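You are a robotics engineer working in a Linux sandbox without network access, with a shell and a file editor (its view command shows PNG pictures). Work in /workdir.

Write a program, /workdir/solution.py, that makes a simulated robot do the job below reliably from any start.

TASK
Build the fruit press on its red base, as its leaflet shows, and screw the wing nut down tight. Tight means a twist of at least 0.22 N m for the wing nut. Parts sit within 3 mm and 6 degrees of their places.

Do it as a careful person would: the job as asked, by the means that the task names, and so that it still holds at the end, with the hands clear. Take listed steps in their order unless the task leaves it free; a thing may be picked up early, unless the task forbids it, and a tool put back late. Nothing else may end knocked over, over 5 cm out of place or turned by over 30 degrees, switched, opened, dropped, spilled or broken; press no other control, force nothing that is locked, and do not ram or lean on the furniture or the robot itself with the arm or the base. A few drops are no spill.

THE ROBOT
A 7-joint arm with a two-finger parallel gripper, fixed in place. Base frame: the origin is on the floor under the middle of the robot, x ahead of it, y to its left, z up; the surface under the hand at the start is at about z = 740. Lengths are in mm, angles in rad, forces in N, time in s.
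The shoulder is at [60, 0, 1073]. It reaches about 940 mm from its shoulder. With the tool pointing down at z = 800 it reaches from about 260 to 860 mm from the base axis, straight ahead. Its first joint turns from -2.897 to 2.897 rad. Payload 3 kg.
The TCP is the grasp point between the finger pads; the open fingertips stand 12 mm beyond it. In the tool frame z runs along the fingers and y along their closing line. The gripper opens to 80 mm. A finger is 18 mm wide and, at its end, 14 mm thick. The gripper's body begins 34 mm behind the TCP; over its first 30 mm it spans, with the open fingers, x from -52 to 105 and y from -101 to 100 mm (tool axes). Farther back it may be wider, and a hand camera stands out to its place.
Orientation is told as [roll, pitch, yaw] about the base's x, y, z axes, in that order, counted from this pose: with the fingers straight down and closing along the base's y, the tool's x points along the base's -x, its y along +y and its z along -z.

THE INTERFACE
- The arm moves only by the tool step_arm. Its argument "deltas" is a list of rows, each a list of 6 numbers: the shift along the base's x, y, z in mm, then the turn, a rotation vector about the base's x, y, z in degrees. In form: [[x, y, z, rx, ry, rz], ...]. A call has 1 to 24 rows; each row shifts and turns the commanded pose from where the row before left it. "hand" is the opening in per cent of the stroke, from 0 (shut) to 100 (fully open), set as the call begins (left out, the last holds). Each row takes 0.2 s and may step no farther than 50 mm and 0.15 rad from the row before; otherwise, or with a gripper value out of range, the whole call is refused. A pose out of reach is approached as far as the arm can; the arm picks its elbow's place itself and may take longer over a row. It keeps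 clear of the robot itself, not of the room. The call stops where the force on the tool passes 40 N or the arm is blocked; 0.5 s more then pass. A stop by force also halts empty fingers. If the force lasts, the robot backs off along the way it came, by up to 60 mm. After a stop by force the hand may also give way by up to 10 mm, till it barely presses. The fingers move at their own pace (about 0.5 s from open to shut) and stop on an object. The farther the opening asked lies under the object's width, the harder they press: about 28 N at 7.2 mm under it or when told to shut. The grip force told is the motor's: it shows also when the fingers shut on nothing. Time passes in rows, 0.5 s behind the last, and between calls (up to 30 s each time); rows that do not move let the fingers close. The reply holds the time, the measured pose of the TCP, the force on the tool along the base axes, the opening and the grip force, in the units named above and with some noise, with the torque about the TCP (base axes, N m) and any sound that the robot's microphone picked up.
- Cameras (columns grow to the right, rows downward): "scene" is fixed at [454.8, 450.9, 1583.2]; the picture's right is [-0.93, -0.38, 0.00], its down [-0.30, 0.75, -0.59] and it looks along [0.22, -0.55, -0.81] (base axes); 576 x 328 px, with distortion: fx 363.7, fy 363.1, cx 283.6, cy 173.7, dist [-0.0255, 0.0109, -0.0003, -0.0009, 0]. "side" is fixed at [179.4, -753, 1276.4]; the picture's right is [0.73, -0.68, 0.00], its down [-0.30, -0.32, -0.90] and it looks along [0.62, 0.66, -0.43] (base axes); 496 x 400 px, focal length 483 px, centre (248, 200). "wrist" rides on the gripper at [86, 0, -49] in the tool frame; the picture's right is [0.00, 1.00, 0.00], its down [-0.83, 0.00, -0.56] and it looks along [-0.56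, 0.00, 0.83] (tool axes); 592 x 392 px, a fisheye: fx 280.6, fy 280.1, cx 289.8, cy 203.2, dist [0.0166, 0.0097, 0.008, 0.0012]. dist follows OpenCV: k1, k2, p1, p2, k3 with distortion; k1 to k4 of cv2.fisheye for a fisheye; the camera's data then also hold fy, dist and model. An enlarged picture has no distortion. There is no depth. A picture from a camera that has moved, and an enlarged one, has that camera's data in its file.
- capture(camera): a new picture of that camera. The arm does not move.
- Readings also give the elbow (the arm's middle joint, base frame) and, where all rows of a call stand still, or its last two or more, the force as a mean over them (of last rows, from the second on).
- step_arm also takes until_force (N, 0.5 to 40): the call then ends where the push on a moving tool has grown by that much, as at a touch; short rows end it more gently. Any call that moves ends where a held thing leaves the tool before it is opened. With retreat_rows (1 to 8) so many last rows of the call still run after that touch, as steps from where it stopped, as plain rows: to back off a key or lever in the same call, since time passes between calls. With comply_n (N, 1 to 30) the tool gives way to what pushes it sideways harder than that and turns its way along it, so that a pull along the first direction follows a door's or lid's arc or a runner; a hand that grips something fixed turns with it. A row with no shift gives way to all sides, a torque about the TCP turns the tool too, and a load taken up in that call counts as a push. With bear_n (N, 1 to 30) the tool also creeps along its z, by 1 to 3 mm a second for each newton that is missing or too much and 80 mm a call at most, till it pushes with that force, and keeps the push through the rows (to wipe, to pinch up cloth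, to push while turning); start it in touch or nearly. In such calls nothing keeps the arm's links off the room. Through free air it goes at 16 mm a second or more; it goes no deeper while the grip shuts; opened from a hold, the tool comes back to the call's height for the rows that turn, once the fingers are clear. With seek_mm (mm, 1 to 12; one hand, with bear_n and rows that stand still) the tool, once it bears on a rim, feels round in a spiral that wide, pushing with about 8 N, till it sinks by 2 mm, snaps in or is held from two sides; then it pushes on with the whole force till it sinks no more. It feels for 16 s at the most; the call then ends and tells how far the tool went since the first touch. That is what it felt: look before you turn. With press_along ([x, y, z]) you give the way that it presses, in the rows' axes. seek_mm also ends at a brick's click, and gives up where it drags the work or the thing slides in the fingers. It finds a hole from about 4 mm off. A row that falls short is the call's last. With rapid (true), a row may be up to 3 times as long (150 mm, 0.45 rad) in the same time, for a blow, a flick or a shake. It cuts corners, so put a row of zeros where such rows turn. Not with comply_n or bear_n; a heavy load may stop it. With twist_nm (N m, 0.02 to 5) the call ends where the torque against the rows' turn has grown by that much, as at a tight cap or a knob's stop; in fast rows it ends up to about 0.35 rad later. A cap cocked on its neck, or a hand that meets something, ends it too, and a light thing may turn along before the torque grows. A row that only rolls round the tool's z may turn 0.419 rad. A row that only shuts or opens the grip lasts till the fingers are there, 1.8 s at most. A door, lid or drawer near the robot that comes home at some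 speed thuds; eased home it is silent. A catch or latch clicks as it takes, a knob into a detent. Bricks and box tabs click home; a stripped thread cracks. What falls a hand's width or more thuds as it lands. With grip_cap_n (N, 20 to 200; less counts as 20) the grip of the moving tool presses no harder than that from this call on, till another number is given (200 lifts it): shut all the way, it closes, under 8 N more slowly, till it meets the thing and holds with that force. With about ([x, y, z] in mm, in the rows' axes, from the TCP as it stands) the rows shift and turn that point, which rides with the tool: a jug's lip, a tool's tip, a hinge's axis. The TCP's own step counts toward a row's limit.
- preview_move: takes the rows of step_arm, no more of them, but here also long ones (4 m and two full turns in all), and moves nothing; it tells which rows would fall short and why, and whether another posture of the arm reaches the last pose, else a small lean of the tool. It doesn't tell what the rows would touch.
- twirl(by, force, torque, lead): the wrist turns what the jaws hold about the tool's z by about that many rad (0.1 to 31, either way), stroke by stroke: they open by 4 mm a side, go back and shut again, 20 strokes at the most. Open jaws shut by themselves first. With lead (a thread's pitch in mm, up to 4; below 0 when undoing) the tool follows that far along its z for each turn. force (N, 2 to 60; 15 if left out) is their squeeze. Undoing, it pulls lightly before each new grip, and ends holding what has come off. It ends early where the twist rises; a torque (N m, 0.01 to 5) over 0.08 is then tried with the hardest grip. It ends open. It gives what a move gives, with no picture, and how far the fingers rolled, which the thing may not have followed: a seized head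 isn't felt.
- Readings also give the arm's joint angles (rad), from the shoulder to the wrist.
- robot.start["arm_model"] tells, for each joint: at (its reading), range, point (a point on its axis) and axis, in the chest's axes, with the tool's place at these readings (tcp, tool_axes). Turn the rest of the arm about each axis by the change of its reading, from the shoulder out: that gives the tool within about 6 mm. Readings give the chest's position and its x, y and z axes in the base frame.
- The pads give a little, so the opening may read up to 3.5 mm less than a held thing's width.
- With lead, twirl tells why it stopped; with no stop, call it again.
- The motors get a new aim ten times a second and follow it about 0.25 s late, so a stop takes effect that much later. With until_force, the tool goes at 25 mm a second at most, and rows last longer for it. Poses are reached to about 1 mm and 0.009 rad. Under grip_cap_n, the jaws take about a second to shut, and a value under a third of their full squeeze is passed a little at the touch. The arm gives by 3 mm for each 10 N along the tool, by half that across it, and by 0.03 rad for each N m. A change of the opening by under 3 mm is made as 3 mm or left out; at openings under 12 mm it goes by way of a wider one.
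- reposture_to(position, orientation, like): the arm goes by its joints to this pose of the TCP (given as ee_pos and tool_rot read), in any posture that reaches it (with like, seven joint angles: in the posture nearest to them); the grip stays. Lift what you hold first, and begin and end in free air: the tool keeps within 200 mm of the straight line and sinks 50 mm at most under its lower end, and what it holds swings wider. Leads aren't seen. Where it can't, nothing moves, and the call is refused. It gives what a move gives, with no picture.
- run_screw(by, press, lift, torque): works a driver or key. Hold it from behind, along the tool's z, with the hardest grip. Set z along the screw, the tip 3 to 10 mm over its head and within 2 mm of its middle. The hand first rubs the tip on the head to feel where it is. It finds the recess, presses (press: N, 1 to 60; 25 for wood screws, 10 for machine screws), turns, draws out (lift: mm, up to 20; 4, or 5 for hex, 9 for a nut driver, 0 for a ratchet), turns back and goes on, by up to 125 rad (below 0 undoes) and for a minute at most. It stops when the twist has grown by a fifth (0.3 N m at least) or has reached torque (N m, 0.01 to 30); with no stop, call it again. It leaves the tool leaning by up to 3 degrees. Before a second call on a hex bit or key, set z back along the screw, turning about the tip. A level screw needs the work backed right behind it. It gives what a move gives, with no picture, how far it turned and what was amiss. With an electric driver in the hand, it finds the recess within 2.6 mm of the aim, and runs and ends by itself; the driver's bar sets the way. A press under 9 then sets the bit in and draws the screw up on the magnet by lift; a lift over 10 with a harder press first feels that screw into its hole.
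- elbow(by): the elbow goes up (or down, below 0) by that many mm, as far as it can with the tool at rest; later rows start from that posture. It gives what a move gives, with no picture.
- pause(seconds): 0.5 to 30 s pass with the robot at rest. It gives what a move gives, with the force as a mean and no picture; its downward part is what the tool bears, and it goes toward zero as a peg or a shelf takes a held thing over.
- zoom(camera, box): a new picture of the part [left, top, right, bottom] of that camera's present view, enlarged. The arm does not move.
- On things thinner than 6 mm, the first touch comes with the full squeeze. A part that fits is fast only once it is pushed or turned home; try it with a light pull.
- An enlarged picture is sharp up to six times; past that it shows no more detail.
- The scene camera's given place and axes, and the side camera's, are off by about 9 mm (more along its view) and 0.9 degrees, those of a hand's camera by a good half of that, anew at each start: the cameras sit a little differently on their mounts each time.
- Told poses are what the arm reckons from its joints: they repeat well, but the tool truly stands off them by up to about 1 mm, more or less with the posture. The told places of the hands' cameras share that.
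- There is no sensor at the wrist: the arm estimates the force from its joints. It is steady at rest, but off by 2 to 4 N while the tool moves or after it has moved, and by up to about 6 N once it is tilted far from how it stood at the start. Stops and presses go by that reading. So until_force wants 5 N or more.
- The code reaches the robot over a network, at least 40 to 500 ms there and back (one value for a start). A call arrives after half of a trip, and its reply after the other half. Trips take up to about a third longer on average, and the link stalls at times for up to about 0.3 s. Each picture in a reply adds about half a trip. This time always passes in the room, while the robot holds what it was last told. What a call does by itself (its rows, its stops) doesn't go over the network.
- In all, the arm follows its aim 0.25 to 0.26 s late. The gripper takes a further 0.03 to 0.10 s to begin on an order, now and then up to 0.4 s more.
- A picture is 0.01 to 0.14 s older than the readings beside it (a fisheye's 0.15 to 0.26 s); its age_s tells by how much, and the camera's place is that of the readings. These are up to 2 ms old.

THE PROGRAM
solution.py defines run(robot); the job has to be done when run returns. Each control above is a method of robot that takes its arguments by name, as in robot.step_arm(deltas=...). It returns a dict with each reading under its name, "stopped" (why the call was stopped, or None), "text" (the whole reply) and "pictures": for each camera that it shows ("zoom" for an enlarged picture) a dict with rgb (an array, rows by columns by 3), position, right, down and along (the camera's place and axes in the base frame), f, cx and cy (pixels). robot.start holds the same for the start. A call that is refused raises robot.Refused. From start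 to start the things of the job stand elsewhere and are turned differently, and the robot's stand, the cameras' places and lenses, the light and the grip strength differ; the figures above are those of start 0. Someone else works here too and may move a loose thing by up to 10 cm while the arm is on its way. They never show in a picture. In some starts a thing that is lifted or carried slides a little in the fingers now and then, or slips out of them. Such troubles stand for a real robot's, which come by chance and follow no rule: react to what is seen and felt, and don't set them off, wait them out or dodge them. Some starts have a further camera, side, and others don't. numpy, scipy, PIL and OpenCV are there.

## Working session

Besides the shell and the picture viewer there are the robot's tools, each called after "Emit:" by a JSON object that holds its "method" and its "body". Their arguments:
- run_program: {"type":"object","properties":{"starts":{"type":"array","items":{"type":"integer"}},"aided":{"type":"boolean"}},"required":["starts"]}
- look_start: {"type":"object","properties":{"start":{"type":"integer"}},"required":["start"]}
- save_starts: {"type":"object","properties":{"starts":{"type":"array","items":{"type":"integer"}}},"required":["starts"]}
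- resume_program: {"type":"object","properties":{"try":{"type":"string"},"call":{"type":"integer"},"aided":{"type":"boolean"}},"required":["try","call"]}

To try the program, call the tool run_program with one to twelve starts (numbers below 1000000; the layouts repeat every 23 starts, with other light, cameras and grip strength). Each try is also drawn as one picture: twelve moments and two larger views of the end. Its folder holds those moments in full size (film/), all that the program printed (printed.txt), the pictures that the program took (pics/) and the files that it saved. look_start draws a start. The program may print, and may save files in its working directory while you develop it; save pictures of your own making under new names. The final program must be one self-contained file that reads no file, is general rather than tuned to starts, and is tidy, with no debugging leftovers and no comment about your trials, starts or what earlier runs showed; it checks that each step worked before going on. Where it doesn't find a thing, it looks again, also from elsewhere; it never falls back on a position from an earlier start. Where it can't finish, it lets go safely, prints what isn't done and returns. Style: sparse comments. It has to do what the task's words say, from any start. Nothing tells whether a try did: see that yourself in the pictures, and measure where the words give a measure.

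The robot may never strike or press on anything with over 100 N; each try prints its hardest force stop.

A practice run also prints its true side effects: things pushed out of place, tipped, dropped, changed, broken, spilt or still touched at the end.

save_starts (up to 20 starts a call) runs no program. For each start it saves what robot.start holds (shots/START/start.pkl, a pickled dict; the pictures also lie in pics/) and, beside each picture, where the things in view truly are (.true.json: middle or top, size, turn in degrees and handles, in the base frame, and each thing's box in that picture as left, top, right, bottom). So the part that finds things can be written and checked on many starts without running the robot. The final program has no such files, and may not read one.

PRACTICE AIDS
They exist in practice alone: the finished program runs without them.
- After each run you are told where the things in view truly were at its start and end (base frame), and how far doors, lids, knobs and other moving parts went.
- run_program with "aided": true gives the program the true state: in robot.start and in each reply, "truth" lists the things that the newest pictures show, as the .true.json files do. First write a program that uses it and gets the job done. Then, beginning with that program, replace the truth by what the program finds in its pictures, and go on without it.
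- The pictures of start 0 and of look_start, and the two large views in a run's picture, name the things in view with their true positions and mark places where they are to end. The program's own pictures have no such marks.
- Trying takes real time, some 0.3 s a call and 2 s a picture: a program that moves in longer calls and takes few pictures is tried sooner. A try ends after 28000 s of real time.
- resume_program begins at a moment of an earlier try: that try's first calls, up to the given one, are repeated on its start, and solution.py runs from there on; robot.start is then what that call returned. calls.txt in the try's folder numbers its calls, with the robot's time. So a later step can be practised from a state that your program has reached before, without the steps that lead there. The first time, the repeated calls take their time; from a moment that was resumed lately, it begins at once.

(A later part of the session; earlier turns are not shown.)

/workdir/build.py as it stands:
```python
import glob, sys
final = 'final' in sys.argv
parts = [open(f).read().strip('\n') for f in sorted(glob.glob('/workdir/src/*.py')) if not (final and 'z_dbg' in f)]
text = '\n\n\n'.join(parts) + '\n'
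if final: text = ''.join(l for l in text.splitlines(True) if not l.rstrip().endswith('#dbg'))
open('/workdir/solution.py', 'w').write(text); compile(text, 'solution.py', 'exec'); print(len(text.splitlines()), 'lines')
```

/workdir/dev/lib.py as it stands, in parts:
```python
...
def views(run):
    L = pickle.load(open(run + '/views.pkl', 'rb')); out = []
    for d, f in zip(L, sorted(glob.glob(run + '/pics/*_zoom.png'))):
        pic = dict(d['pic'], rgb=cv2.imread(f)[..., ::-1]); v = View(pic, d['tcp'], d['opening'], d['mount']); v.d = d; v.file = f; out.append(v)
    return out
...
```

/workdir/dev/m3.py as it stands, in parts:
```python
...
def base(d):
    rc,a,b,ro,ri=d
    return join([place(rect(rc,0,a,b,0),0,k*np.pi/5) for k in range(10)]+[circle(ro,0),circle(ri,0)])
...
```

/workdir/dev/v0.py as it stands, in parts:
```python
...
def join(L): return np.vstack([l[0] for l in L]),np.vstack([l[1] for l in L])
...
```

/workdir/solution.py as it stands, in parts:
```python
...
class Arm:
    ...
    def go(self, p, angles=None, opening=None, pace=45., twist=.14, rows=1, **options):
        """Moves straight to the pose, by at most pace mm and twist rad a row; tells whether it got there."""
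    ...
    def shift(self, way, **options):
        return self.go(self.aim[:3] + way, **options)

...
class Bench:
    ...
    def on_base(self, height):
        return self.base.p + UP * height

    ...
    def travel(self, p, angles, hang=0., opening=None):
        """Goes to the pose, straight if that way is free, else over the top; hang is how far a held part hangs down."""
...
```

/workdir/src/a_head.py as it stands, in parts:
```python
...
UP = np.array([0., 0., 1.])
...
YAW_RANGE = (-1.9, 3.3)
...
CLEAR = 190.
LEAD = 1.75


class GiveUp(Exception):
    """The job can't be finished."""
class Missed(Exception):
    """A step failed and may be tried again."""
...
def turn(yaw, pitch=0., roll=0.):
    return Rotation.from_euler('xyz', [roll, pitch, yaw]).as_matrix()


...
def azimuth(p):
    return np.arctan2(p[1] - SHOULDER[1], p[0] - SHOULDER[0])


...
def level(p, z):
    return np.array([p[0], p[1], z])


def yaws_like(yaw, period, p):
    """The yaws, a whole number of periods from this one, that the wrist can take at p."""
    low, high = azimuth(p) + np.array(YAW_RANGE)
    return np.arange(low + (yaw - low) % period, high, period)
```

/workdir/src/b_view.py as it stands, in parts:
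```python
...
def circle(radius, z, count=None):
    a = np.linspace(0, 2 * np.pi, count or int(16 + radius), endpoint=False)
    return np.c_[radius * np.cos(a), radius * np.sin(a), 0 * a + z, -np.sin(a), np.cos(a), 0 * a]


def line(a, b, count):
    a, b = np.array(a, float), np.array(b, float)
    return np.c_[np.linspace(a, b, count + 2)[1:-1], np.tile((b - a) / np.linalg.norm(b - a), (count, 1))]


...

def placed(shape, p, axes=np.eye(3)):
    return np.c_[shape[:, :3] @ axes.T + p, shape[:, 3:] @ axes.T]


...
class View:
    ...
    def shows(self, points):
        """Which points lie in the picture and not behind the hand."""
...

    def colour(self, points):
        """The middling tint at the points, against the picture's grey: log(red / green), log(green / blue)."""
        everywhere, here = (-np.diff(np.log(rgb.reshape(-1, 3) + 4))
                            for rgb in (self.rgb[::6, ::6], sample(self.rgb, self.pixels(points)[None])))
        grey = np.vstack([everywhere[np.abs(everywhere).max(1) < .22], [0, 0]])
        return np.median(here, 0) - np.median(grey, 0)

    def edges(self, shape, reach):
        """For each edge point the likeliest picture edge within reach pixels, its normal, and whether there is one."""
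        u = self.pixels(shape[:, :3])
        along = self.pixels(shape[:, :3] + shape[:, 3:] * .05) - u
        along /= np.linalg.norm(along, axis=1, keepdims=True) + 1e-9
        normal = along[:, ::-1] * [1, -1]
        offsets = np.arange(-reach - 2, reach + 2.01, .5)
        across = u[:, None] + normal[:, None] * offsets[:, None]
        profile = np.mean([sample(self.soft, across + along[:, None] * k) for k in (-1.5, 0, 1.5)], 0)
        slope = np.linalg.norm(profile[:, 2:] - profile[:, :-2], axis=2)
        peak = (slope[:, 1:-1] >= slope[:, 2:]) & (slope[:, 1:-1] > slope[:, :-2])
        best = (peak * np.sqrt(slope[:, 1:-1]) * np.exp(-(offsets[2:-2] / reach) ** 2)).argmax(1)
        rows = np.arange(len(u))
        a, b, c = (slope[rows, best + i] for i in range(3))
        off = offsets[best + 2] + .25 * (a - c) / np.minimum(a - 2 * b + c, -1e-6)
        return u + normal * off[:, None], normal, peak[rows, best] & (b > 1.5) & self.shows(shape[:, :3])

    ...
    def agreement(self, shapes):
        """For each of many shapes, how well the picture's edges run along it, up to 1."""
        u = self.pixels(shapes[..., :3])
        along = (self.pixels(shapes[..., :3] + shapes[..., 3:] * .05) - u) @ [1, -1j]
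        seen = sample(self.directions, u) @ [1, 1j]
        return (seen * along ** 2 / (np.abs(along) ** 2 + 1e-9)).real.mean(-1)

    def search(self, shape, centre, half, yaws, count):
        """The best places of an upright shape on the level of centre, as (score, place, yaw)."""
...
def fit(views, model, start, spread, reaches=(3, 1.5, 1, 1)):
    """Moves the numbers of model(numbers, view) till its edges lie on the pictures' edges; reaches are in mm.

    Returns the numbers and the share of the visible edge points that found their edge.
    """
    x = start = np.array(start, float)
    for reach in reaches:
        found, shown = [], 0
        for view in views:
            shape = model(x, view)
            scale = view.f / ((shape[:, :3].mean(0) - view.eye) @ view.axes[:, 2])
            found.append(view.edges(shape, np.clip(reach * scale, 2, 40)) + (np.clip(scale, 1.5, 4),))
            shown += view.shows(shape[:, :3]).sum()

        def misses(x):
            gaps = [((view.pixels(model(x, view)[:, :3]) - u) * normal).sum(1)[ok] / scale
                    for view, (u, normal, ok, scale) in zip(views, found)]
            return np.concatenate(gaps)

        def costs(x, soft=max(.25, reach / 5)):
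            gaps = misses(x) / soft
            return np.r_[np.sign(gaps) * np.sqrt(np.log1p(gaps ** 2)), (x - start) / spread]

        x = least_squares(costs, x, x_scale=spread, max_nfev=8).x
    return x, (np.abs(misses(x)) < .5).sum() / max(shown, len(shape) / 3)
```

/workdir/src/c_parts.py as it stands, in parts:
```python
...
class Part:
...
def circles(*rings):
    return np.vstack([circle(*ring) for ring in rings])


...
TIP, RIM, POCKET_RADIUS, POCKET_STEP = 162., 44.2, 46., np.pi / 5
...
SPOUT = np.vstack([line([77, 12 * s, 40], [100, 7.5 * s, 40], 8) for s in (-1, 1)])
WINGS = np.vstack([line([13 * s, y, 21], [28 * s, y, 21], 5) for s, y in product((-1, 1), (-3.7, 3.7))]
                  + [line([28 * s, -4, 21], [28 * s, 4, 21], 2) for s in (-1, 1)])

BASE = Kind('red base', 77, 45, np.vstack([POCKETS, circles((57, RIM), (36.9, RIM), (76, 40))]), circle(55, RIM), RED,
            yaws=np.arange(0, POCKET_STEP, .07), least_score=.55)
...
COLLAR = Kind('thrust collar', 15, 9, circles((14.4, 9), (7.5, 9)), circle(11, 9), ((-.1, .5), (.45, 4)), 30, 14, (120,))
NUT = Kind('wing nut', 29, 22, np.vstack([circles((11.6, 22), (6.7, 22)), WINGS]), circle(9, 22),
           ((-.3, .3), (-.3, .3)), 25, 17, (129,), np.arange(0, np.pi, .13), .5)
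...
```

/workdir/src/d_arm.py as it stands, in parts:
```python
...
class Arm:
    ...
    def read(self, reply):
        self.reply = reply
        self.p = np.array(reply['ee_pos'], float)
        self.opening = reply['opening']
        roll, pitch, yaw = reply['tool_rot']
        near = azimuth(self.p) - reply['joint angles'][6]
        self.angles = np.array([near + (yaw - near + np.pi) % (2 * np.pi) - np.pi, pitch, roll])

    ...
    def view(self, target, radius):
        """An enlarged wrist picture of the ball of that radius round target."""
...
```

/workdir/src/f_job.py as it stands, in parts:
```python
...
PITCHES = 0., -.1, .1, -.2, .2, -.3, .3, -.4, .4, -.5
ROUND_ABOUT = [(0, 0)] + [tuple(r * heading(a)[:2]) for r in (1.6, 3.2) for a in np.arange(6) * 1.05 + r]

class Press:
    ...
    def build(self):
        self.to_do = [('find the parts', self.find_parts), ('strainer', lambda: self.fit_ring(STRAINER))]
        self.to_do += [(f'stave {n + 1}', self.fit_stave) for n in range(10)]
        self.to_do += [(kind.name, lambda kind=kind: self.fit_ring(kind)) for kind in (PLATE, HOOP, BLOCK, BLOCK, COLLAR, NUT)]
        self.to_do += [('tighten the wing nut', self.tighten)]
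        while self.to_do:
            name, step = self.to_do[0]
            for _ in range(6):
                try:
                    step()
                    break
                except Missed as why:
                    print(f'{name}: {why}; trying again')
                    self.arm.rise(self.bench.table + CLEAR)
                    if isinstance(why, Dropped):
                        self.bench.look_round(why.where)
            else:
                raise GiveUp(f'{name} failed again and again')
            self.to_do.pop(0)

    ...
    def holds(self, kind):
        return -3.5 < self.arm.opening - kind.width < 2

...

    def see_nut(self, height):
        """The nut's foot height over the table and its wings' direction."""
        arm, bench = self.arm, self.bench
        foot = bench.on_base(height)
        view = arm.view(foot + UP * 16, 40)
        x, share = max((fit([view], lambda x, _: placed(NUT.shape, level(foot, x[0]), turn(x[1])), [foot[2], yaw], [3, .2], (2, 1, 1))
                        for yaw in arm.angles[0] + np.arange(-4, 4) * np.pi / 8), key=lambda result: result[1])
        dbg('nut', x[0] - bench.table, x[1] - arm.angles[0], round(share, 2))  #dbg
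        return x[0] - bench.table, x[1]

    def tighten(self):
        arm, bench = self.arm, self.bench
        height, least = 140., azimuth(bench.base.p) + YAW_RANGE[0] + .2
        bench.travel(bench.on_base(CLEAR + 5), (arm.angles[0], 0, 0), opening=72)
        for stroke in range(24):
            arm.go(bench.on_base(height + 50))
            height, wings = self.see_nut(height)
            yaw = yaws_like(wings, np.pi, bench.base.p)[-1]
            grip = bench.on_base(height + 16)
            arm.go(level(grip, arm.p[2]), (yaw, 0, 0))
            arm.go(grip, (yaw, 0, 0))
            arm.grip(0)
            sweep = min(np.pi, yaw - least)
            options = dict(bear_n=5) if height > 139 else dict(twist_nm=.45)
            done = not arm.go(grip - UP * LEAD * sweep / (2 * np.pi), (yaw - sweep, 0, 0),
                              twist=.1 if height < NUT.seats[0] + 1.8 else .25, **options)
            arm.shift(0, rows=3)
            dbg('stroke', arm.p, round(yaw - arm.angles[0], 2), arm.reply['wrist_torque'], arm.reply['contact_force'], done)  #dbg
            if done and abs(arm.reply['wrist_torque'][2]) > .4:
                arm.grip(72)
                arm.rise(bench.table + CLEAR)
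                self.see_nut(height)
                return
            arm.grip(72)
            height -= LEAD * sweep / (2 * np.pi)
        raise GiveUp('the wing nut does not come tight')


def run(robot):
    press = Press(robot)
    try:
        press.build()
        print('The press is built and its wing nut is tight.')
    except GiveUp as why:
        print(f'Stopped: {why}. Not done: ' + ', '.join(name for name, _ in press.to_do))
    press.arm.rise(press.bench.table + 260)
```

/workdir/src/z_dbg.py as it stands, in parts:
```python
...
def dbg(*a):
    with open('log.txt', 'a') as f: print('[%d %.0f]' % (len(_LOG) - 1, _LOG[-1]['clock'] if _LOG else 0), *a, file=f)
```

View /workdir/pics/m_1.png

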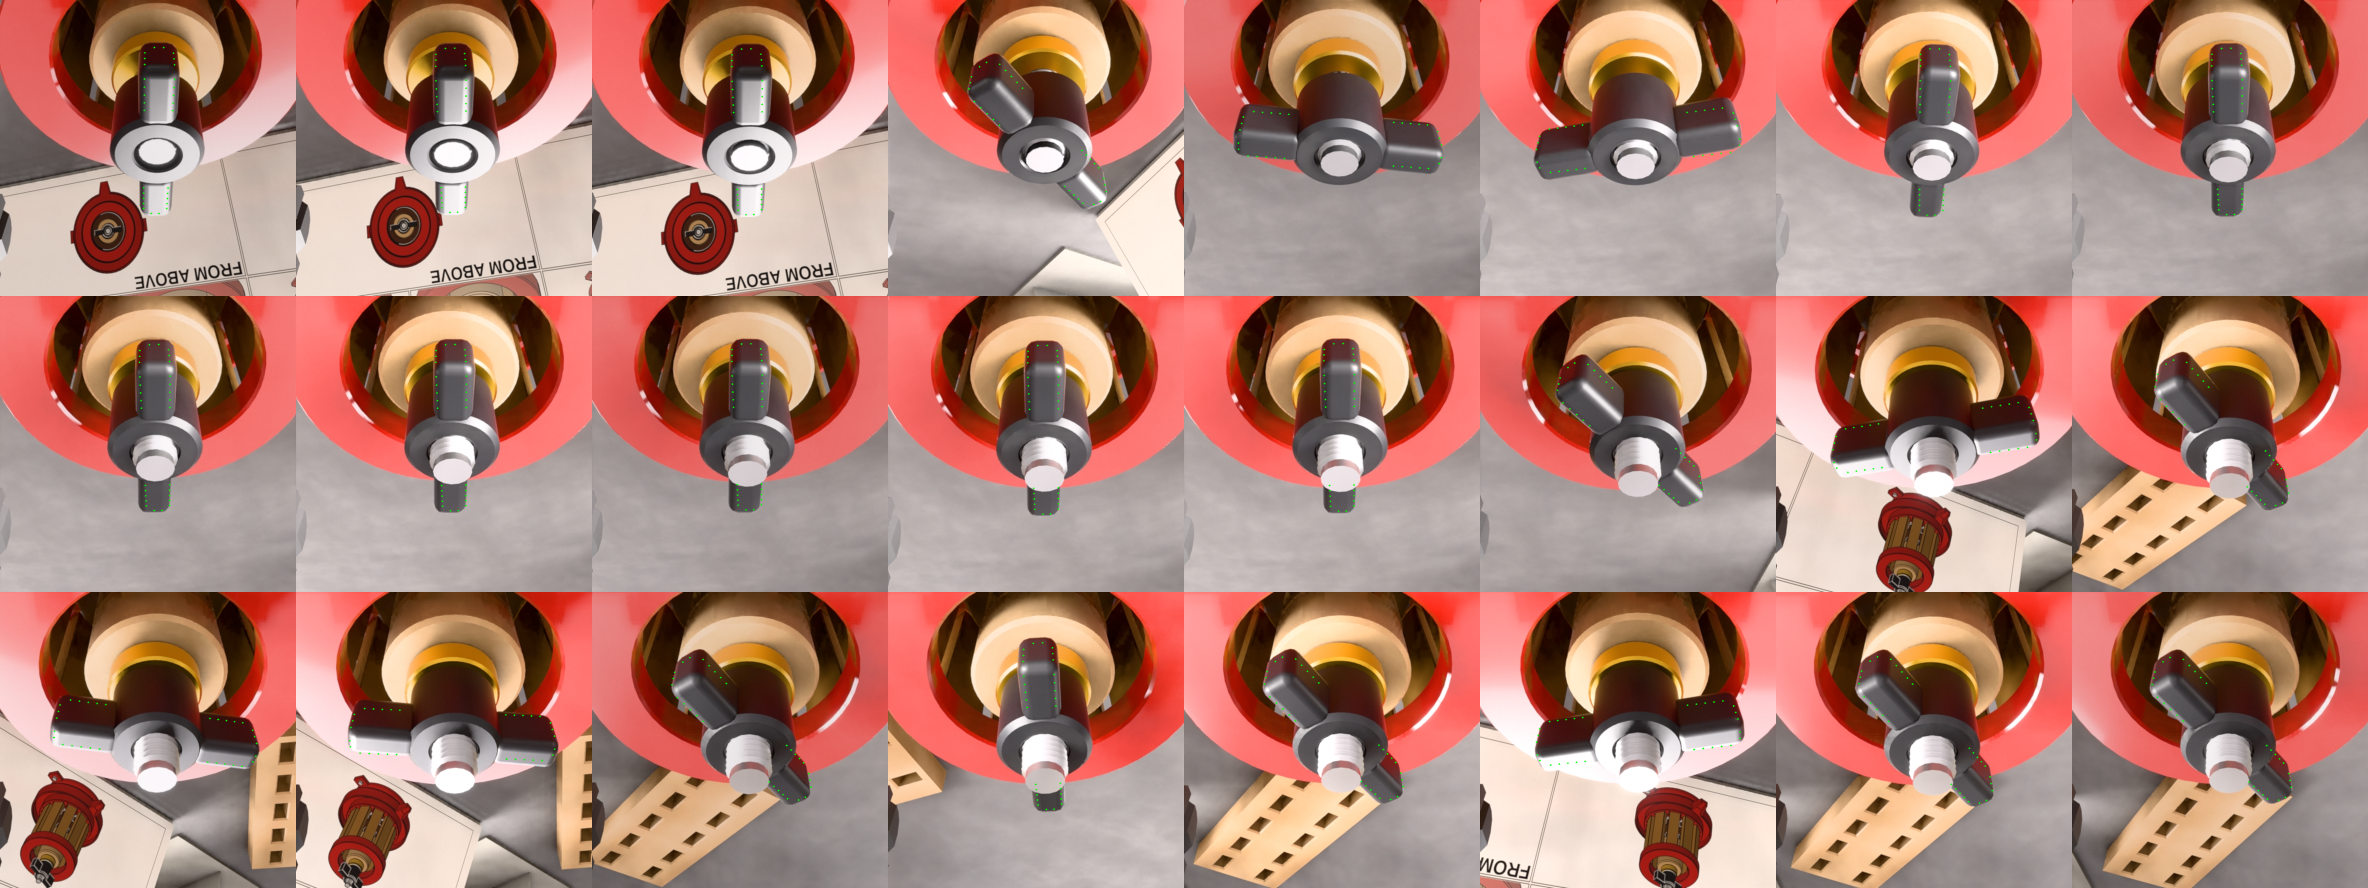

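```bash
cd /workdir; python3 - <<'E'
import re
s = open('src/b_view.py').read()
s = s.replace('''def placed(shape, p, axes=np.eye(3)):
    return np.c_[shape[:, :3] @ axes.T + p, shape[:, 3:] @ axes.T]
''', '''def box(middle, half, counts):
    """A box's twelve edges; each point also has the outward direction between the two faces that meet there."""
    edges = []
    for k, a, b in product(range(3), (-1, 1), (-1, 1)):
        corner, end = np.roll([0, a, b], k), np.roll([1, 0, 0], k) * half
        edge = line(middle + corner * half - end, middle + corner * half + end, counts[k])
        edges.append(np.c_[edge, np.tile(corner / np.sqrt(2), (counts[k], 1))])
    return np.vstack(edges)


def placed(shape, p, axes=np.eye(3)):
    """The shape at p with these axes; both may be arrays of many."""
    moved = shape.reshape(-1, 3) @ np.swapaxes(axes, -1, -2)
    moved = moved.reshape(moved.shape[:-2] + shape.shape)
    return moved + (np.expand_dims(np.asarray(p, float) + np.zeros(3), -2) @ np.eye(3, shape.shape[1]))


def outline(shape, eye):
    """The edges of a placed box that bound it as seen from eye; the others lose their tangent."""
    sight, along, outward = eye - shape[..., :3], shape[..., 3:6], shape[..., 6:]
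    across = (sight ** 2).sum(-1) - (sight * along).sum(-1) ** 2
    return np.concatenate([shape[..., :3], along * ((sight * outward).sum(-1) ** 2 < across / 2)[..., None]], -1)
''')
s = s.replace('''        return u + normal * off[:, None], normal, peak[rows, best] & (b > 1.5) & self.shows(shape[:, :3])''',
'''        return u + normal * off[:, None], normal, peak[rows, best] & (b > 1.5) & self.visible(shape)''')
s = s.replace('''    def colour(self, points):''', '''    def visible(self, shape):
        return self.shows(shape[..., :3]) & shape[..., 3:].any(-1)

    def colour(self, points):''')
s = s.replace('''        return (seen * along ** 2 / (np.abs(along) ** 2 + 1e-9)).real.mean(-1)''',
'''        return (seen * along ** 2 / (np.abs(along) ** 2 + 1e-9)).real.sum(-1) / np.maximum((along != 0).sum(-1), 1)''')
s = s.replace("shown += view.shows(shape[:, :3]).sum()", "shown += view.visible(shape).sum()")
s = s.replace("max(shown, len(shape) / 3)", "max(shown, shape[:, 3:].any(1).sum() / 3)")
open('src/b_view.py', 'w').write(s)
E
cat > dev/t10.py <<'E'
exec(open('/workdir/dev/lib.py').read())
import re
data = []
for run, idx in (('runs/021_start1', range(66, 90, 2)), ('runs/021_start0', range(69, 88, 2))):
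    V = views(run); L = open(run + '/log.txt').read()
    b = np.array([float(x) for x in re.search(r'calibrated \[(.*?)\]', L).group(1).split()])
    for i in idx: data.append((V[i], b[:3] + UP * float(re.search(r'\[%d \d+\] nut (\S+)' % i, L).group(1))))
def wings(xo, hy, z0, z1):
    W = np.vstack([box(np.array([(xo + 12) / 2 * s, 0, (z0 + z1) / 2]), np.array([(xo - 12) / 2, hy, (z1 - z0) / 2]), (5, 2, 3)) for s in (-1, 1)])
    return W[np.abs(W[:, 0]) > 13]
def score(par, show=False):
    W = wings(*par); out = []
    for v, foot in data:
        yaws = v.d['angles'][0] + np.arange(-1.57, 1.57, .02)
        sc = v.agreement(outline(placed(W, foot, np.array([turn(y) for y in yaws])), v.eye)); k = sc.argmax()
        d = np.abs((yaws - yaws[k] + np.pi/2) % np.pi - np.pi/2)
        out.append(sc.max())
        if show:
            x, share = fit([v], lambda x, v: np.vstack([placed(circle(11.6, 22), level(foot, x[0])), outline(placed(W, level(foot, x[0]), turn(x[1])), v.eye)]), [foot[2], yaws[k]], [3, .1], (2, 1, 1))
            print(round(yaws[k] - v.d['angles'][0], 2), round(sc.max(), 2), round(sc[d > .3].max(), 2), x - [739.25, yaws[k]], round(foot[2] - 739.25, 2), round(share, 2))
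    return np.mean(out)
par = np.array([27.8, 3.6, 10.6, 20.6]); best = score(par)
for it in range(3):
    for k in range(4):
        for d in (-.3, .3, -.15, .15):
            q = par.copy(); q[k] += d; s = score(q)
            if s > best: par, best = q, s
    print(par, best)
score(par, True)
E
python3 dev/t10.py
```

```text
[28.25  4.05 10.15 21.05] 0.7834519630640144
[28.4   4.35  9.7  20.9 ] 0.8510630621541794
[28.25  4.35  9.7  20.9 ] 0.8546227870105801
-0.01 0.91 0.26 [139.75  -0.  ] 139.83 0.74
-0.01 0.93 0.17 [137.92   0.01] 137.98 0.79
1.43 0.87 0.2 [135.75  -0.  ] 135.79 0.56
-0.05 0.81 0.23 [134.71  -0.02] 134.69 0.61
0.01 0.73 0.15 [132.88  -0.02] 132.89 0.46
-0.01 0.76 0.13 [131.03  -0.01] 130.82 0.47
0.01 0.77 0.17 [129.34  -0.  ] 129.24 0.42
-1.33 0.88 0.26 [128.93   0.01] 129.05 0.77
1.39 0.91 0.19 [128.86  -0.01] 129.08 0.7
0.59 0.78 0.25 [129.49  -0.  ] 129.3 0.81
0.59 0.74 0.25 [129.26   0.02] 129.17 0.72
0.59 0.71 0.24 [129.66  -0.  ] 129.58 0.7
-0.01 0.95 0.19 [139.66  -0.01] 139.78 0.75
0.01 0.93 0.18 [138.13   0.01] 138.19 0.86
-0.03 0.91 0.24 [136.35   0.  ] 136.35 0.93
0.01 0.94 0.2 [134.29  -0.01] 134.26 0.77
-0.03 0.94 0.22 [132.75  -0.  ] 132.69 0.81
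-0.01 0.92 0.16 [130.82  -0.01] 130.79 0.7
0.01 0.84 0.17 [129.25   0.01] 129.19 0.68
0.57 0.74 0.18 [129.26  -0.  ] 129.14 0.7
1.31 0.94 0.22 [129.29  -0.  ] 129.38 0.74
1.37 0.9 0.28 [129.17   0.  ] 129.35 0.79
```

```bash
cd /workdir; python3 - <<'E'
s = open('src/c_parts.py').read()
s = s.replace('''WINGS = np.vstack([line([13 * s, y, 21], [28 * s, y, 21], 5) for s, y in product((-1, 1), (-3.7, 3.7))]
                  + [line([28 * s, -4, 21], [28 * s, 4, 21], 2) for s in (-1, 1)])
''', '''WING_TOPS = np.vstack([line([13 * s, y, 21], [28 * s, y, 21], 5) for s, y in product((-1, 1), (-3.7, 3.7))]
                      + [line([28 * s, -4, 21], [28 * s, 4, 21], 2) for s in (-1, 1)])
WINGS = np.array([edge for s in (-1, 1) for edge in box([20.1 * s, 0, 15.3], [8.1, 4.35, 5.6], (5, 2, 3)) if abs(edge[0]) > 13])
''').replace("circles((11.6, 22), (6.7, 22)), WINGS]", "circles((11.6, 22), (6.7, 22)), WING_TOPS]")
open('src/c_parts.py', 'w').write(s)
s = open('src/f_job.py').read()
a, b = s.index('    def see_nut'), s.index('def run(robot)')
s = s[:a] + '''    def see_nut(self, height):
        """The nut's foot height over the table and its wings' direction."""
        arm, bench = self.arm, self.bench
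        view = arm.view(bench.on_base(height + 16), 40)

        def model(x, _):
            foot = bench.on_base(x[0])
            return np.vstack([placed(circle(11.6, 22), foot), outline(placed(WINGS, foot, turn(x[1])), view.eye)])

        guesses = list(product(height + np.arange(-4, 4.1, .8), np.arange(0, np.pi, .04)))
        scores = view.agreement(np.array([model(x, view) for x in guesses]))
        x, share = fit([view], model, guesses[scores.argmax()], [3, .1], (1.5, 1, 1))
        dbg('nut', x[0], (x[1] - arm.angles[0] + 1.57) % np.pi - 1.57, round(scores.max(), 2), round(share, 2))  #dbg
        return x

    def stroke(self, height, wings):
        """Grips the nut's hub and turns as far as the wrist goes; tells whether the nut came tight."""
        arm, bench = self.arm, self.bench
        yaw, grip = yaws_like(wings, np.pi, bench.base.p)[-1], bench.on_base(height + 16)
        sweep = yaw - azimuth(grip) - YAW_RANGE[0] - .2
        arm.go(level(grip, arm.p[2]), (yaw, 0, 0))
        arm.go(grip, pace=12, until_force=10)
        arm.grip(0)
        if not self.holds(NUT):
            arm.grip(72)
            raise Missed('the fingers did not shut on the hub')

        def wind(by, **options):
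            arm.go(grip - UP * LEAD * by, (yaw - by, 0, 0), twist=.25, **options)

        loose = min(sweep, (height - NUT.seats[0] - 1) / LEAD)
        if loose > 0:
            wind(loose, **(dict(bear_n=5) if height > THREAD_START else dict(twist_nm=.6)))
        tight = False
        for by in np.arange(yaw - arm.angles[0] + .1, sweep, .1):
            wind(by)
            dbg('  wind %.2f' % by, arm.reply['wrist_torque'], arm.reply['contact_force'], arm.opening, arm.reply['finger_force'])  #dbg
            if arm.reply['wrist_torque'][2] > TIGHT:
                arm.shift(0, rows=3)
                dbg('  rest', arm.reply['wrist_torque'])  #dbg
                tight = arm.reply['wrist_torque'][2] > TIGHT
                if tight:
                    break
        arm.grip(72)
        dbg('stroke', arm.p, round(yaw - arm.angles[0], 2), arm.reply['wrist_torque'], tight)  #dbg
        return tight

    def tighten(self):
        arm, bench = self.arm, self.bench
        height, tight = THREAD_START + 1, False
        bench.travel(bench.on_base(CLEAR + 5), (arm.angles[0], 0, 0), opening=72)
        for _ in range(24):
            arm.go(bench.on_base(height + 50))
            height, wings = self.see_nut(height)
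            if tight:
                return
            tight = self.stroke(height, wings)
        raise GiveUp('the wing nut does not come tight')


''' + s[b:]
s = s.replace('''            name, step = self.to_do[0]
''', '''            name, step = self.to_do[0]
            save_state(self)  #dbg
''').replace('''        while self.to_do:
''', '''        load_state(self)  #dbg
        while self.to_do:
''').replace("ROUND_ABOUT = [", "LEAD, THREAD_START, TIGHT = 1.75 / (2 * np.pi), 139., .6\nROUND_ABOUT = [")
open('src/f_job.py', 'w').write(s)
s = open('src/a_head.py').read().replace("LEAD = 1.75\n", "")
open('src/a_head.py', 'w').write(s)
open('src/z_dbg.py', 'a').write('''
def _src(v):
    if isinstance(v, Kind): return next(k for k, o in globals().items() if o is v and k.isupper())
    if isinstance(v, Part): return 'Part(%s)' % ', '.join('%s=%s' % (k, _src(o)) for k, o in vars(v).items())
    if isinstance(v, np.ndarray): return 'np.array(%r)' % v.tolist()
    if isinstance(v, dict): return '{%s}' % ', '.join('%s: %s' % (_src(k), _src(o)) for k, o in v.items())
    if isinstance(v, list): return '[%s]' % ', '.join(map(_src, v))
    if isinstance(v, tuple): return '(%s,)' % ', '.join(map(_src, v))
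    if isinstance(v, np.generic): return repr(v.item())
    return repr(v)
def save_state(press):
    press.arm.shift(0)
    state = dict(bench={k: v for k, v in vars(press.bench).items() if k != 'arm'}, mount=press.arm.mount, left=len(press.to_do),
                 press={k: v for k, v in vars(press).items() if k not in ('arm', 'bench', 'to_do')})
    with open('states.txt', 'a') as f: print(press.to_do[0][0], press.arm.reply['clock'], _src(state), sep='|', file=f)
RESUME = None
def load_state(press):
    if RESUME:
        state = eval(RESUME)
        vars(press.bench).update(state['bench']); vars(press).update(state['press']); press.arm.mount = state['mount']
        press.to_do = press.to_do[-state['left']:]
    if 'experiment' in globals(): experiment(press)
''')
open('build.py', 'w').write('''import glob, sys, re
a = sys.argv[1:]
final = 'final' in a
parts = [open(f).read().strip('\\n') for f in sorted(glob.glob('/workdir/src/*.py')) if not (final and 'z_dbg' in f)]
text = '\\n\\n\\n'.join(parts) + '\\n'
if final: text = ''.join(l for l in text.splitlines(True) if not l.rstrip().endswith('#dbg'))
if 'resume' in a:
    run, step = a[a.index('resume') + 1:][:2]
    name, clock, state = [l.strip().split('|') for l in open(f'/workdir/runs/{run}/states.txt') if l.startswith(step + '|')][0]
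    calls = [l.split() for l in open(f'/workdir/runs/{run}/calls.txt') if l[0].isdigit()]
    print('resume', run, 'call', min(calls, key=lambda c: abs(float(c[1]) - float(clock))), clock)
    text += 'RESUME = %r\\n' % state
for f in a:
    if f.endswith('.py'): text += open(f).read()
open('/workdir/solution.py', 'w').write(text); compile(text, 'solution.py', 'exec'); print(len(text.splitlines()), 'lines')
''')
E
grep calibrated runs/021_start1/log.txt; grep -n -E " 87[0-9]\.| 88[0-9]\." runs/021_start1/calls.txt; head -3 runs/021_start1/calls.txt; awk '$1>870 && $1<890' runs/021_start1/moves.txt | cut -c1-150
```

```text
[6 36] calibrated [ 610.45 -150.14  739.58    0.     -1.18   -2.66    2.9     0.34    0.17   -0.01] 0.8857566765578635
545:545 870.3 s step_arm
546:546 876.8 s step_arm
547:547 879.3 s step_arm
548:548 880.9 s step_arm
549:549 883.4 s step_arm
550:550 884.5 s step_arm
551:551 885.6 s step_arm
552:552 886.1 s zoom
1 0.2 s capture
2 3.1 s step_arm
3 5.0 s step_arm
870.3 2 [0. 0. 0. 0. 0. 0.] {'hand': 0.0} -> [ 609.9 -151.1  885.7] [1.27 0.   0.  ] F [1.0, -0.2, -0.6] [0.08, 0.01, 0.02] op 24.6 elb [258.0, 40.0, 
876.8 24 [   0.1    0.3   -0.6    0.    -0.  -134.9] {'twist_nm': 0.45} -> [ 609.7 -148.9  884.9] [-1.08  0.    0.  ] F [-4.7, 5.6, -0.6] [-0.07, -0.1
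879.3 8 [  0.    0.1  -0.2  -0.   -0.  -45. ] {'twist_nm': 0.45} -> [ 610.6 -148.7  884.6] [-1.86  0.   -0.  ] F [-2.6, 5.2, -0.1] [0.08, -0.32, 0.04]
880.9 3 [0. 0. 0. 0. 0. 0.] {} -> [ 610.6 -148.7  884.6] [-1.86  0.   -0.  ] F [-1.1, 3.9, 0.0] [0.24, -0.25, 0.08] op 24.6 elb [283.0, 145.1, 1262.0]
883.4 2 [0. 0. 0. 0. 0. 0.] {'hand': 90.0} -> [ 610.7 -148.9  884.6] [-1.86  0.    0.  ] F [0.1, -0.9, 0.1] [0.11, -0.08, 0.02] op 72.0 elb [283.0, 14
884.5 1 [-0.1 -0.7 34.3  0.   0.   0. ] {} -> [ 610.3 -151.5  920.3] [-1.86  0.    0.  ] F [1.2, 0.9, -1.7] [0.1, -0.1, -0.08] op 72.0 elb [270.9, 143
885.6 1 [0. 0. 0. 0. 0. 0.] {} -> [ 610.2 -152.4  920.1] [-1.86  0.    0.  ] F [1.1, 0.6, -1.7] [0.12, -0.09, -0.07] op 72.0 elb [271.0, 142.0, 1278.0
```

```bash
cd /workdir; python3 - <<'E'
s = open('src/f_job.py').read()
s = s.replace('''            arm.go(grip - UP * LEAD * by, (yaw - by, 0, 0), twist=.25, **options)
''', '''            arm.shift(-UP * LEAD * by, angles=arm.aim[3:] - [by, 0, 0], twist=.25, **options)
''').replace('''        for by in np.arange(yaw - arm.angles[0] + .1, sweep, .1):
            wind(by)
            dbg('  wind %.2f' % by,''', '''        for _ in range(int((sweep - yaw + arm.angles[0]) / .1)):
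            wind(.1)
            dbg('  wind %.2f' % arm.angles[0],''')
open('src/f_job.py', 'w').write(s)
E
cat > dev/x_nut.py <<'E'
def experiment(press):
    b = press.bench
    b.base = Part(BASE, np.array([610.45, -150.14, 739.58])); b.table = 739.58; b.arm.mount = np.array([-1.18, -2.66, 2.9, 0.34, 0.17, -0.01])
    b.fixed = [(610.45, -150.14, 5.5, 739.58 + TIP)]
    press.to_do = press.to_do[-1:]
E
python3 build.py dev/x_nut.py; grep -n -E " 68[0-9]\." runs/021_start1/calls.txt;  awk '$1>672 && $1<690' runs/021_start1/moves.txt | cut -c1-150
```

```text
1013 lines
448:448 680.0 s step_arm
449:449 681.7 s step_arm
450:450 682.8 s step_arm
451:451 683.9 s step_arm
452:452 684.3 s zoom
672.9 1 [ 0.1 -0.  -6.   0.   0.   0. ] {} -> [ 610.7 -150.1  922.5] [-0.27 -0.    0.  ] F [-0.8, -0.2, -1.4] [-0.03, -0.1, 0.14] op 24.6 elb [245.0, 
676.2 13 [  0.1  -0.  -36.6   0.    0.    0. ] {'until_force': 7} -> [ 611.  -149.9  895.7] [-0.27 -0.    0.  ] F [1.4, 1.3, -0.2] [-0.18, 0.13, 0.03]
677.5 2 [0. 0. 0. 0. 0. 0.] {'hand': 36.375} -> [ 611.  -149.9  895.7] [-0.27 -0.    0.  ] F [1.5, 1.8, -0.4] [-0.2, 0.16, 0.05] op 29.6 elb [259.9, 6
679.0 3 [ 0.  0. 16.  0.  0.  0.] {} -> [ 610.9 -150.   911.4] [-0.27 -0.    0.  ] F [1.2, -0.1, -2.6] [-0.02, -0.03, 0.06] op 29.6 elb [252.0, 66.0, 
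680.0 1 [ 0.   0.  17.9  0.   0.   0. ] {} -> [ 611.  -149.7  929.5] [-0.27 -0.    0.  ] F [0.4, -0.2, -2.1] [0.2, -0.12, -0.01] op 29.6 elb [242.1, 6
681.7 1 [-0.5 -0.3  5.   0.   0.1 -0. ] {'hand': 90.0} -> [ 610.7 -150.3  934.6] [-0.26  0.   -0.  ] F [0.6, 1.2, -2.6] [0.03, -0.11, -0.12] op 72.0 e
682.8 1 [-0.1  0.  -5.   0.   0.   0. ] {} -> [ 610.8 -150.1  929.6] [-0.26  0.   -0.  ] F [2.3, 0.2, -0.9] [0.06, 0.06, 0.03] op 72.0 elb [242.1, 61.
683.9 1 [0. 0. 0. 0. 0. 0.] {} -> [ 610.8 -150.1  929.7] [-0.26  0.   -0.  ] F [2.4, 0.2, -0.9] [0.06, 0.05, 0.01] op 72.0 elb [242.1, 61.9, 1336.9] 
```

Emit:
{"method": "resume_program", "body": {"try": "021_start1", "call": 448}}

```text
start 1: the program ran to its end; ended at 966 s after 160 calls; force stops 0; side effects: none; picture: runs/022_start1/film.png
truly, at the start (base frame, mm): oak stave middle [688.0, 187.0, 788.0], turned 145.0 degrees; oak stave middle [666.0, 156.0, 788.0], turned 145.0 degrees; oak stave middle [644.0, 124.0, 788.0], turned 145.0 degrees; oak stave middle [622.0, 93.0, 788.0], turned 145.0 degrees; oak stave middle [600.0, 62.0, 788.0], turned 145.0 degrees; oak stave middle [726.0, 160.0, 788.0], turned 145.0 degrees; oak stave middle [704.0, 129.0, 788.0], turned 145.0 degrees; oak stave middle [682.0, 98.0, 788.0], turned 145.0 degrees; oak stave middle [660.0, 67.0, 788.0], turned 145.0 degrees; oak stave middle [638.0, 36.0, 788.0], turned 145.0 degrees; strainer plate middle [379.0, -283.0, 748.0], turned -81.0 degrees; pressing plate middle [558.0, -309.0, 753.0], turned -76.0 degrees; pressing block middle [655.0, -457.0, 752.0], turned -127.0 degrees; pressing block middle [717.0, -210.0, 752.0], turned -154.0 degrees; thrust collar middle [518.0, -473.0, 744.0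], turned -103.0 degrees; top hoop middle [407.0, -99.0, 746.0], turned 172.0 degrees
truly, at the end (base frame, mm): oak stave middle [647.0, -177.0, 812.0], turned -36.0 degrees; oak stave middle [564.0, -150.0, 812.0], turned -180.0 degrees; oak stave middle [624.0, -193.0, 812.0], turned -72.0 degrees; oak stave middle [573.0, -123.0, 812.0], turned 144.0 degrees; oak stave middle [624.0, -106.0, 812.0], turned 72.0 degrees; oak stave middle [647.0, -123.0, 812.0], turned -144.0 degrees; oak stave middle [596.0, -193.0, 812.0], turned -108.0 degrees; oak stave middle [596.0, -106.0, 812.0], turned 108.0 degrees; oak stave middle [656.0, -150.0, 812.0], turned 180.0 degrees; oak stave middle [573.0, -177.0, 812.0], turned -144.0 degrees; strainer plate middle [610.0, -151.0, 778.0], turned -53.0 degrees; pressing plate middle [610.0, -150.0, 799.0], turned -60.0 degrees; pressing block middle [610.0, -150.0, 848.0], turned -106.0 degrees; pressing block middle [609.0, -150.0, 824.0], turned 179.0 degrees; thrust collar middle [610.0, -150.0, 864.0], turned -72.0 degrees; top hoop middle [610.0, -150.0, 853.0], turned 173.0 degrees
The press is built and its wing nut is tight.
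```

```bash
cd /workdir; cat runs/022_start1/log.txt
```

```text
[0 685] nut 139.35146474823017 -0.010958355224925276 0.87 0.74
[0 685] stroke [ 610.3 -149.4  893.3] 4.83 [-0.02, 0.06, 0.15] False
[1 704] nut 137.80022703704853 0.00281672337678196 0.77 0.68
[1 704] stroke [ 610.6 -149.1  890.7] 3.14 [0.03, -0.16, -0.05] False
[2 722] nut 137.08618353477007 0.004946492316702633 0.71 0.53
[2 722] stroke [ 610.8 -148.7  891.7] 3.15 [-0.03, -0.04, -0.05] False
[3 740] nut 136.22669979891216 -0.01028436651142317 0.8 0.72
[3 740] stroke [ 610.9 -148.7  890.4] 3.13 [0.11, -0.07, -0.04] False
[4 758] nut 135.27010172263255 -0.001515111811037917 0.64 0.61
[4 758] stroke [ 610.7 -148.7  890. ] 3.14 [0.07, -0.1, 0.04] False
[5 776] nut 134.6301080941083 -0.0025335109605941764 0.66 0.61
[5 776] stroke [ 610.8 -148.8  889.2] 3.14 [0.06, -0.06, 0.08] False
[6 795] nut 132.82246041451006 0.001345418670833931 0.6 0.42
[6 795] stroke [ 610.7 -149.2  887.4] 3.13 [0.12, -0.03, 0.08] False
[7 813] nut 132.81513317422903 0.004941337747468966 0.67 0.47
[7 813] stroke [ 610.7 -151.   886.9] 3.15 [0.12, 0.2, 0.08] False
[8 831] nut 131.8098282292127 -0.004336657857747062 0.72 0.63
[8 831] stroke [ 610.8 -150.6  885.9] 3.13 [0.05, 0.15, 0.09] False
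[9 848] nut 130.95178659395506 -0.0071664744496293675 0.61 0.54
[9 848] stroke [ 610.3 -149.6  885.6] 3.15 [0.09, -0.01, 0.09] False
[10 867] nut 130.0318777997736 0.004700715176223058 0.53 0.46
[10 867]   wind 0.97 [-0.14, 0.0, 0.19] [-2.4, 3.7, 2.6] 24.6 23.0
[10 867]   wind 0.86 [-0.17, -0.25, 0.16] [-3.0, 4.0, -0.2] 24.6 22.9
[10 867]   wind 0.77 [0.08, -0.24, 0.17] [-4.0, 2.9, -0.6] 24.6 23.0
[10 867]   wind 0.67 [0.05, -0.33, 0.03] [-1.8, 1.9, -0.4] 24.6 22.7
[10 867]   wind 0.57 [0.0, -0.29, 0.06] [-3.9, 2.8, 0.9] 24.6 22.8
[10 867]   wind 0.47 [-0.09, -0.2, 0.11] [-4.1, 3.6, 0.2] 24.6 23.4
[10 867]   wind 0.37 [0.07, 0.11, 0.17] [-4.6, 3.4, 2.7] 24.6 23.0
[10 867]   wind 0.27 [0.19, 0.19, 0.14] [-1.4, 2.6, 0.0] 24.6 22.7
[10 867]   wind 0.17 [0.24, 0.26, 0.19] [-3.0, 3.1, -0.5] 24.6 22.7
[10 867]   wind 0.06 [0.22, 0.24, 0.16] [-2.8, 2.5, 0.6] 24.6 22.7
[10 867]   wind -0.04 [0.3, -0.01, 0.08] [-3.2, 2.8, -1.4] 24.6 22.9
[10 867]   wind -0.13 [0.17, 0.1, 0.09] [-4.7, 3.0, 0.2] 24.6 22.9
[10 867]   wind -0.23 [-0.13, 0.02, 0.05] [-4.6, 4.0, 1.2] 24.6 23.0
[10 867]   wind -0.33 [-0.01, 0.04, 0.06] [-3.8, 3.3, 0.7] 24.6 23.0
[10 867]   wind -0.44 [0.06, 0.12, 0.0] [-3.0, 3.8, 0.9] 24.6 23.3
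[10 867]   wind -0.53 [-0.24, -0.01, 0.01] [-3.2, 3.7, 0.5] 24.6 23.1
[10 867]   wind -0.63 [-0.21, 0.14, 0.12] [-2.4, 3.2, -0.8] 24.6 22.6
[10 867]   wind -0.74 [0.18, -0.15, 0.13] [-3.6, 2.0, 1.1] 24.6 22.9
[10 867]   wind -0.84 [0.25, 0.05, 0.0] [-0.4, 3.9, 0.8] 24.6 23.4
[10 867]   wind -0.93 [0.0, -0.05, -0.04] [-2.0, 2.5, -0.4] 24.6 22.9
[10 867]   wind -1.04 [-0.09, -0.09, 0.06] [-3.5, 3.9, 0.2] 24.6 22.5
[10 867]   wind -1.14 [0.19, -0.02, 0.05] [-3.9, 4.1, -1.4] 24.6 23.1
[10 867]   wind -1.23 [0.05, 0.14, 0.2] [-3.1, 4.2, 0.1] 24.6 23.5
[10 867]   wind -1.34 [-0.15, -0.17, 0.21] [-2.5, 3.1, -0.4] 24.6 23.0
[10 867]   wind -1.43 [0.15, 0.12, 0.03] [-3.4, 3.8, -1.8] 24.6 23.2
[10 867]   wind -1.54 [0.08, -0.12, 0.05] [-4.4, 3.8, -1.5] 24.6 22.0
[10 867]   wind -1.64 [0.09, -0.34, 0.17] [-4.5, 3.7, -0.4] 24.6 23.0
[10 867]   wind -1.74 [0.0, -0.15, 0.1] [-3.8, 3.4, -0.6] 24.6 23.4
[10 867]   wind -1.83 [0.0, -0.03, 0.1] [-5.6, 2.2, -1.4] 24.6 22.8
[10 867]   wind -1.94 [0.01, -0.13, -0.01] [-3.6, 3.8, 0.2] 24.6 22.9
[10 867] stroke [ 610.7 -150.5  886. ] 3.11 [0.03, -0.06, -0.16] False
[11 916] nut 129.0675696711803 0.0018900036305373735 0.6 0.51
[11 916]   wind 1.11 [0.01, -0.09, 0.16] [-1.6, -1.6, 0.5] 24.6 22.7
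[11 916]   wind 1.00 [0.16, 0.05, 0.2] [-4.9, -0.2, 0.1] 24.6 23.0
[11 916]   wind 0.91 [-0.38, -0.24, 0.15] [-6.3, 2.7, 1.5] 24.6 23.2
[11 916]   wind 0.81 [-0.07, 0.24, 0.25] [-5.7, 2.9, 1.1] 24.6 23.0
[11 916]   wind 0.71 [0.15, -0.11, 0.23] [-4.3, -0.5, -0.1] 24.6 22.6
[11 916]   wind 0.61 [-0.05, -0.1, 0.13] [-3.7, 1.4, 0.3] 24.6 22.6
[11 916]   wind 0.51 [-0.32, -0.2, 0.07] [-4.9, 0.6, -0.2] 24.6 23.0
[11 916]   wind 0.41 [-0.12, -0.22, -0.05] [-4.5, 1.8, -0.6] 24.6 22.6
[11 916]   wind 0.30 [0.18, -0.02, 0.01] [-6.5, 1.8, 1.7] 24.6 23.3
[11 916]   wind 0.21 [0.1, 0.07, 0.1] [-6.3, 1.2, -0.8] 24.6 23.2
[11 916]   wind 0.11 [0.18, -0.03, 0.03] [-4.3, -0.2, -1.2] 24.6 23.2
[11 916]   wind 0.00 [0.37, 0.07, 0.17] [-5.3, 0.2, -0.6] 24.6 23.0
[11 916]   wind -0.09 [0.07, 0.03, 0.13] [-4.4, 2.9, 0.9] 24.6 23.0
[11 916]   wind -0.19 [-0.06, 0.0, 0.14] [-5.1, 3.5, -1.3] 24.6 22.7
[11 916]   wind -0.29 [0.19, -0.03, 0.03] [-4.6, 3.3, -0.1] 24.6 22.8
[11 916]   wind -0.39 [0.25, -0.13, 0.08] [-5.7, 4.6, -0.8] 24.6 22.9
[11 916]   wind -0.49 [0.1, -0.25, 0.12] [-5.4, 2.7, 0.0] 24.6 22.2
[11 916]   wind -0.59 [0.38, -0.15, 0.24] [-5.4, 1.7, -0.6] 24.6 23.9
[11 916]   wind -0.68 [0.18, -0.13, 0.41] [-4.0, 3.3, -0.5] 24.6 22.5
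[11 916]   wind -0.78 [-0.16, -0.06, 0.32] [-2.7, 1.3, -0.9] 25.2 23.5
[11 916]   wind -0.89 [-0.34, 0.2, 0.13] [0.2, 2.3, -3.3] 25.6 23.0
[11 916]   wind -0.99 [-0.1, -0.11, 0.21] [-2.2, 0.0, -3.8] 25.8 22.8
[11 916]   wind -1.09 [-0.19, 0.05, 0.15] [-0.1, 0.2, -1.0] 25.6 23.1
[11 916]   wind -1.19 [0.03, -0.13, 0.1] [-1.1, -0.1, -1.8] 25.6 23.3
[11 916]   wind -1.29 [0.11, 0.03, 0.2] [0.2, -0.4, -1.0] 25.0 22.7
[11 916]   wind -1.38 [-0.09, 0.11, 0.57] [-0.6, 2.9, -2.1] 25.0 23.3
[11 916]   wind -1.47 [0.14, 0.29, 0.78] [0.9, -0.3, -2.1] 24.8 22.8
[11 916]   rest [0.16, 0.21, 0.63]
[11 916] stroke [ 610.6 -150.6  884.1] 2.7 [0.03, 0.06, 0.09] True
[12 964] nut 128.31400480133775 0.6504983577710013 0.75 0.63
```

```bash
cd /workdir; python3 build.py
```

```text
1008 lines
```

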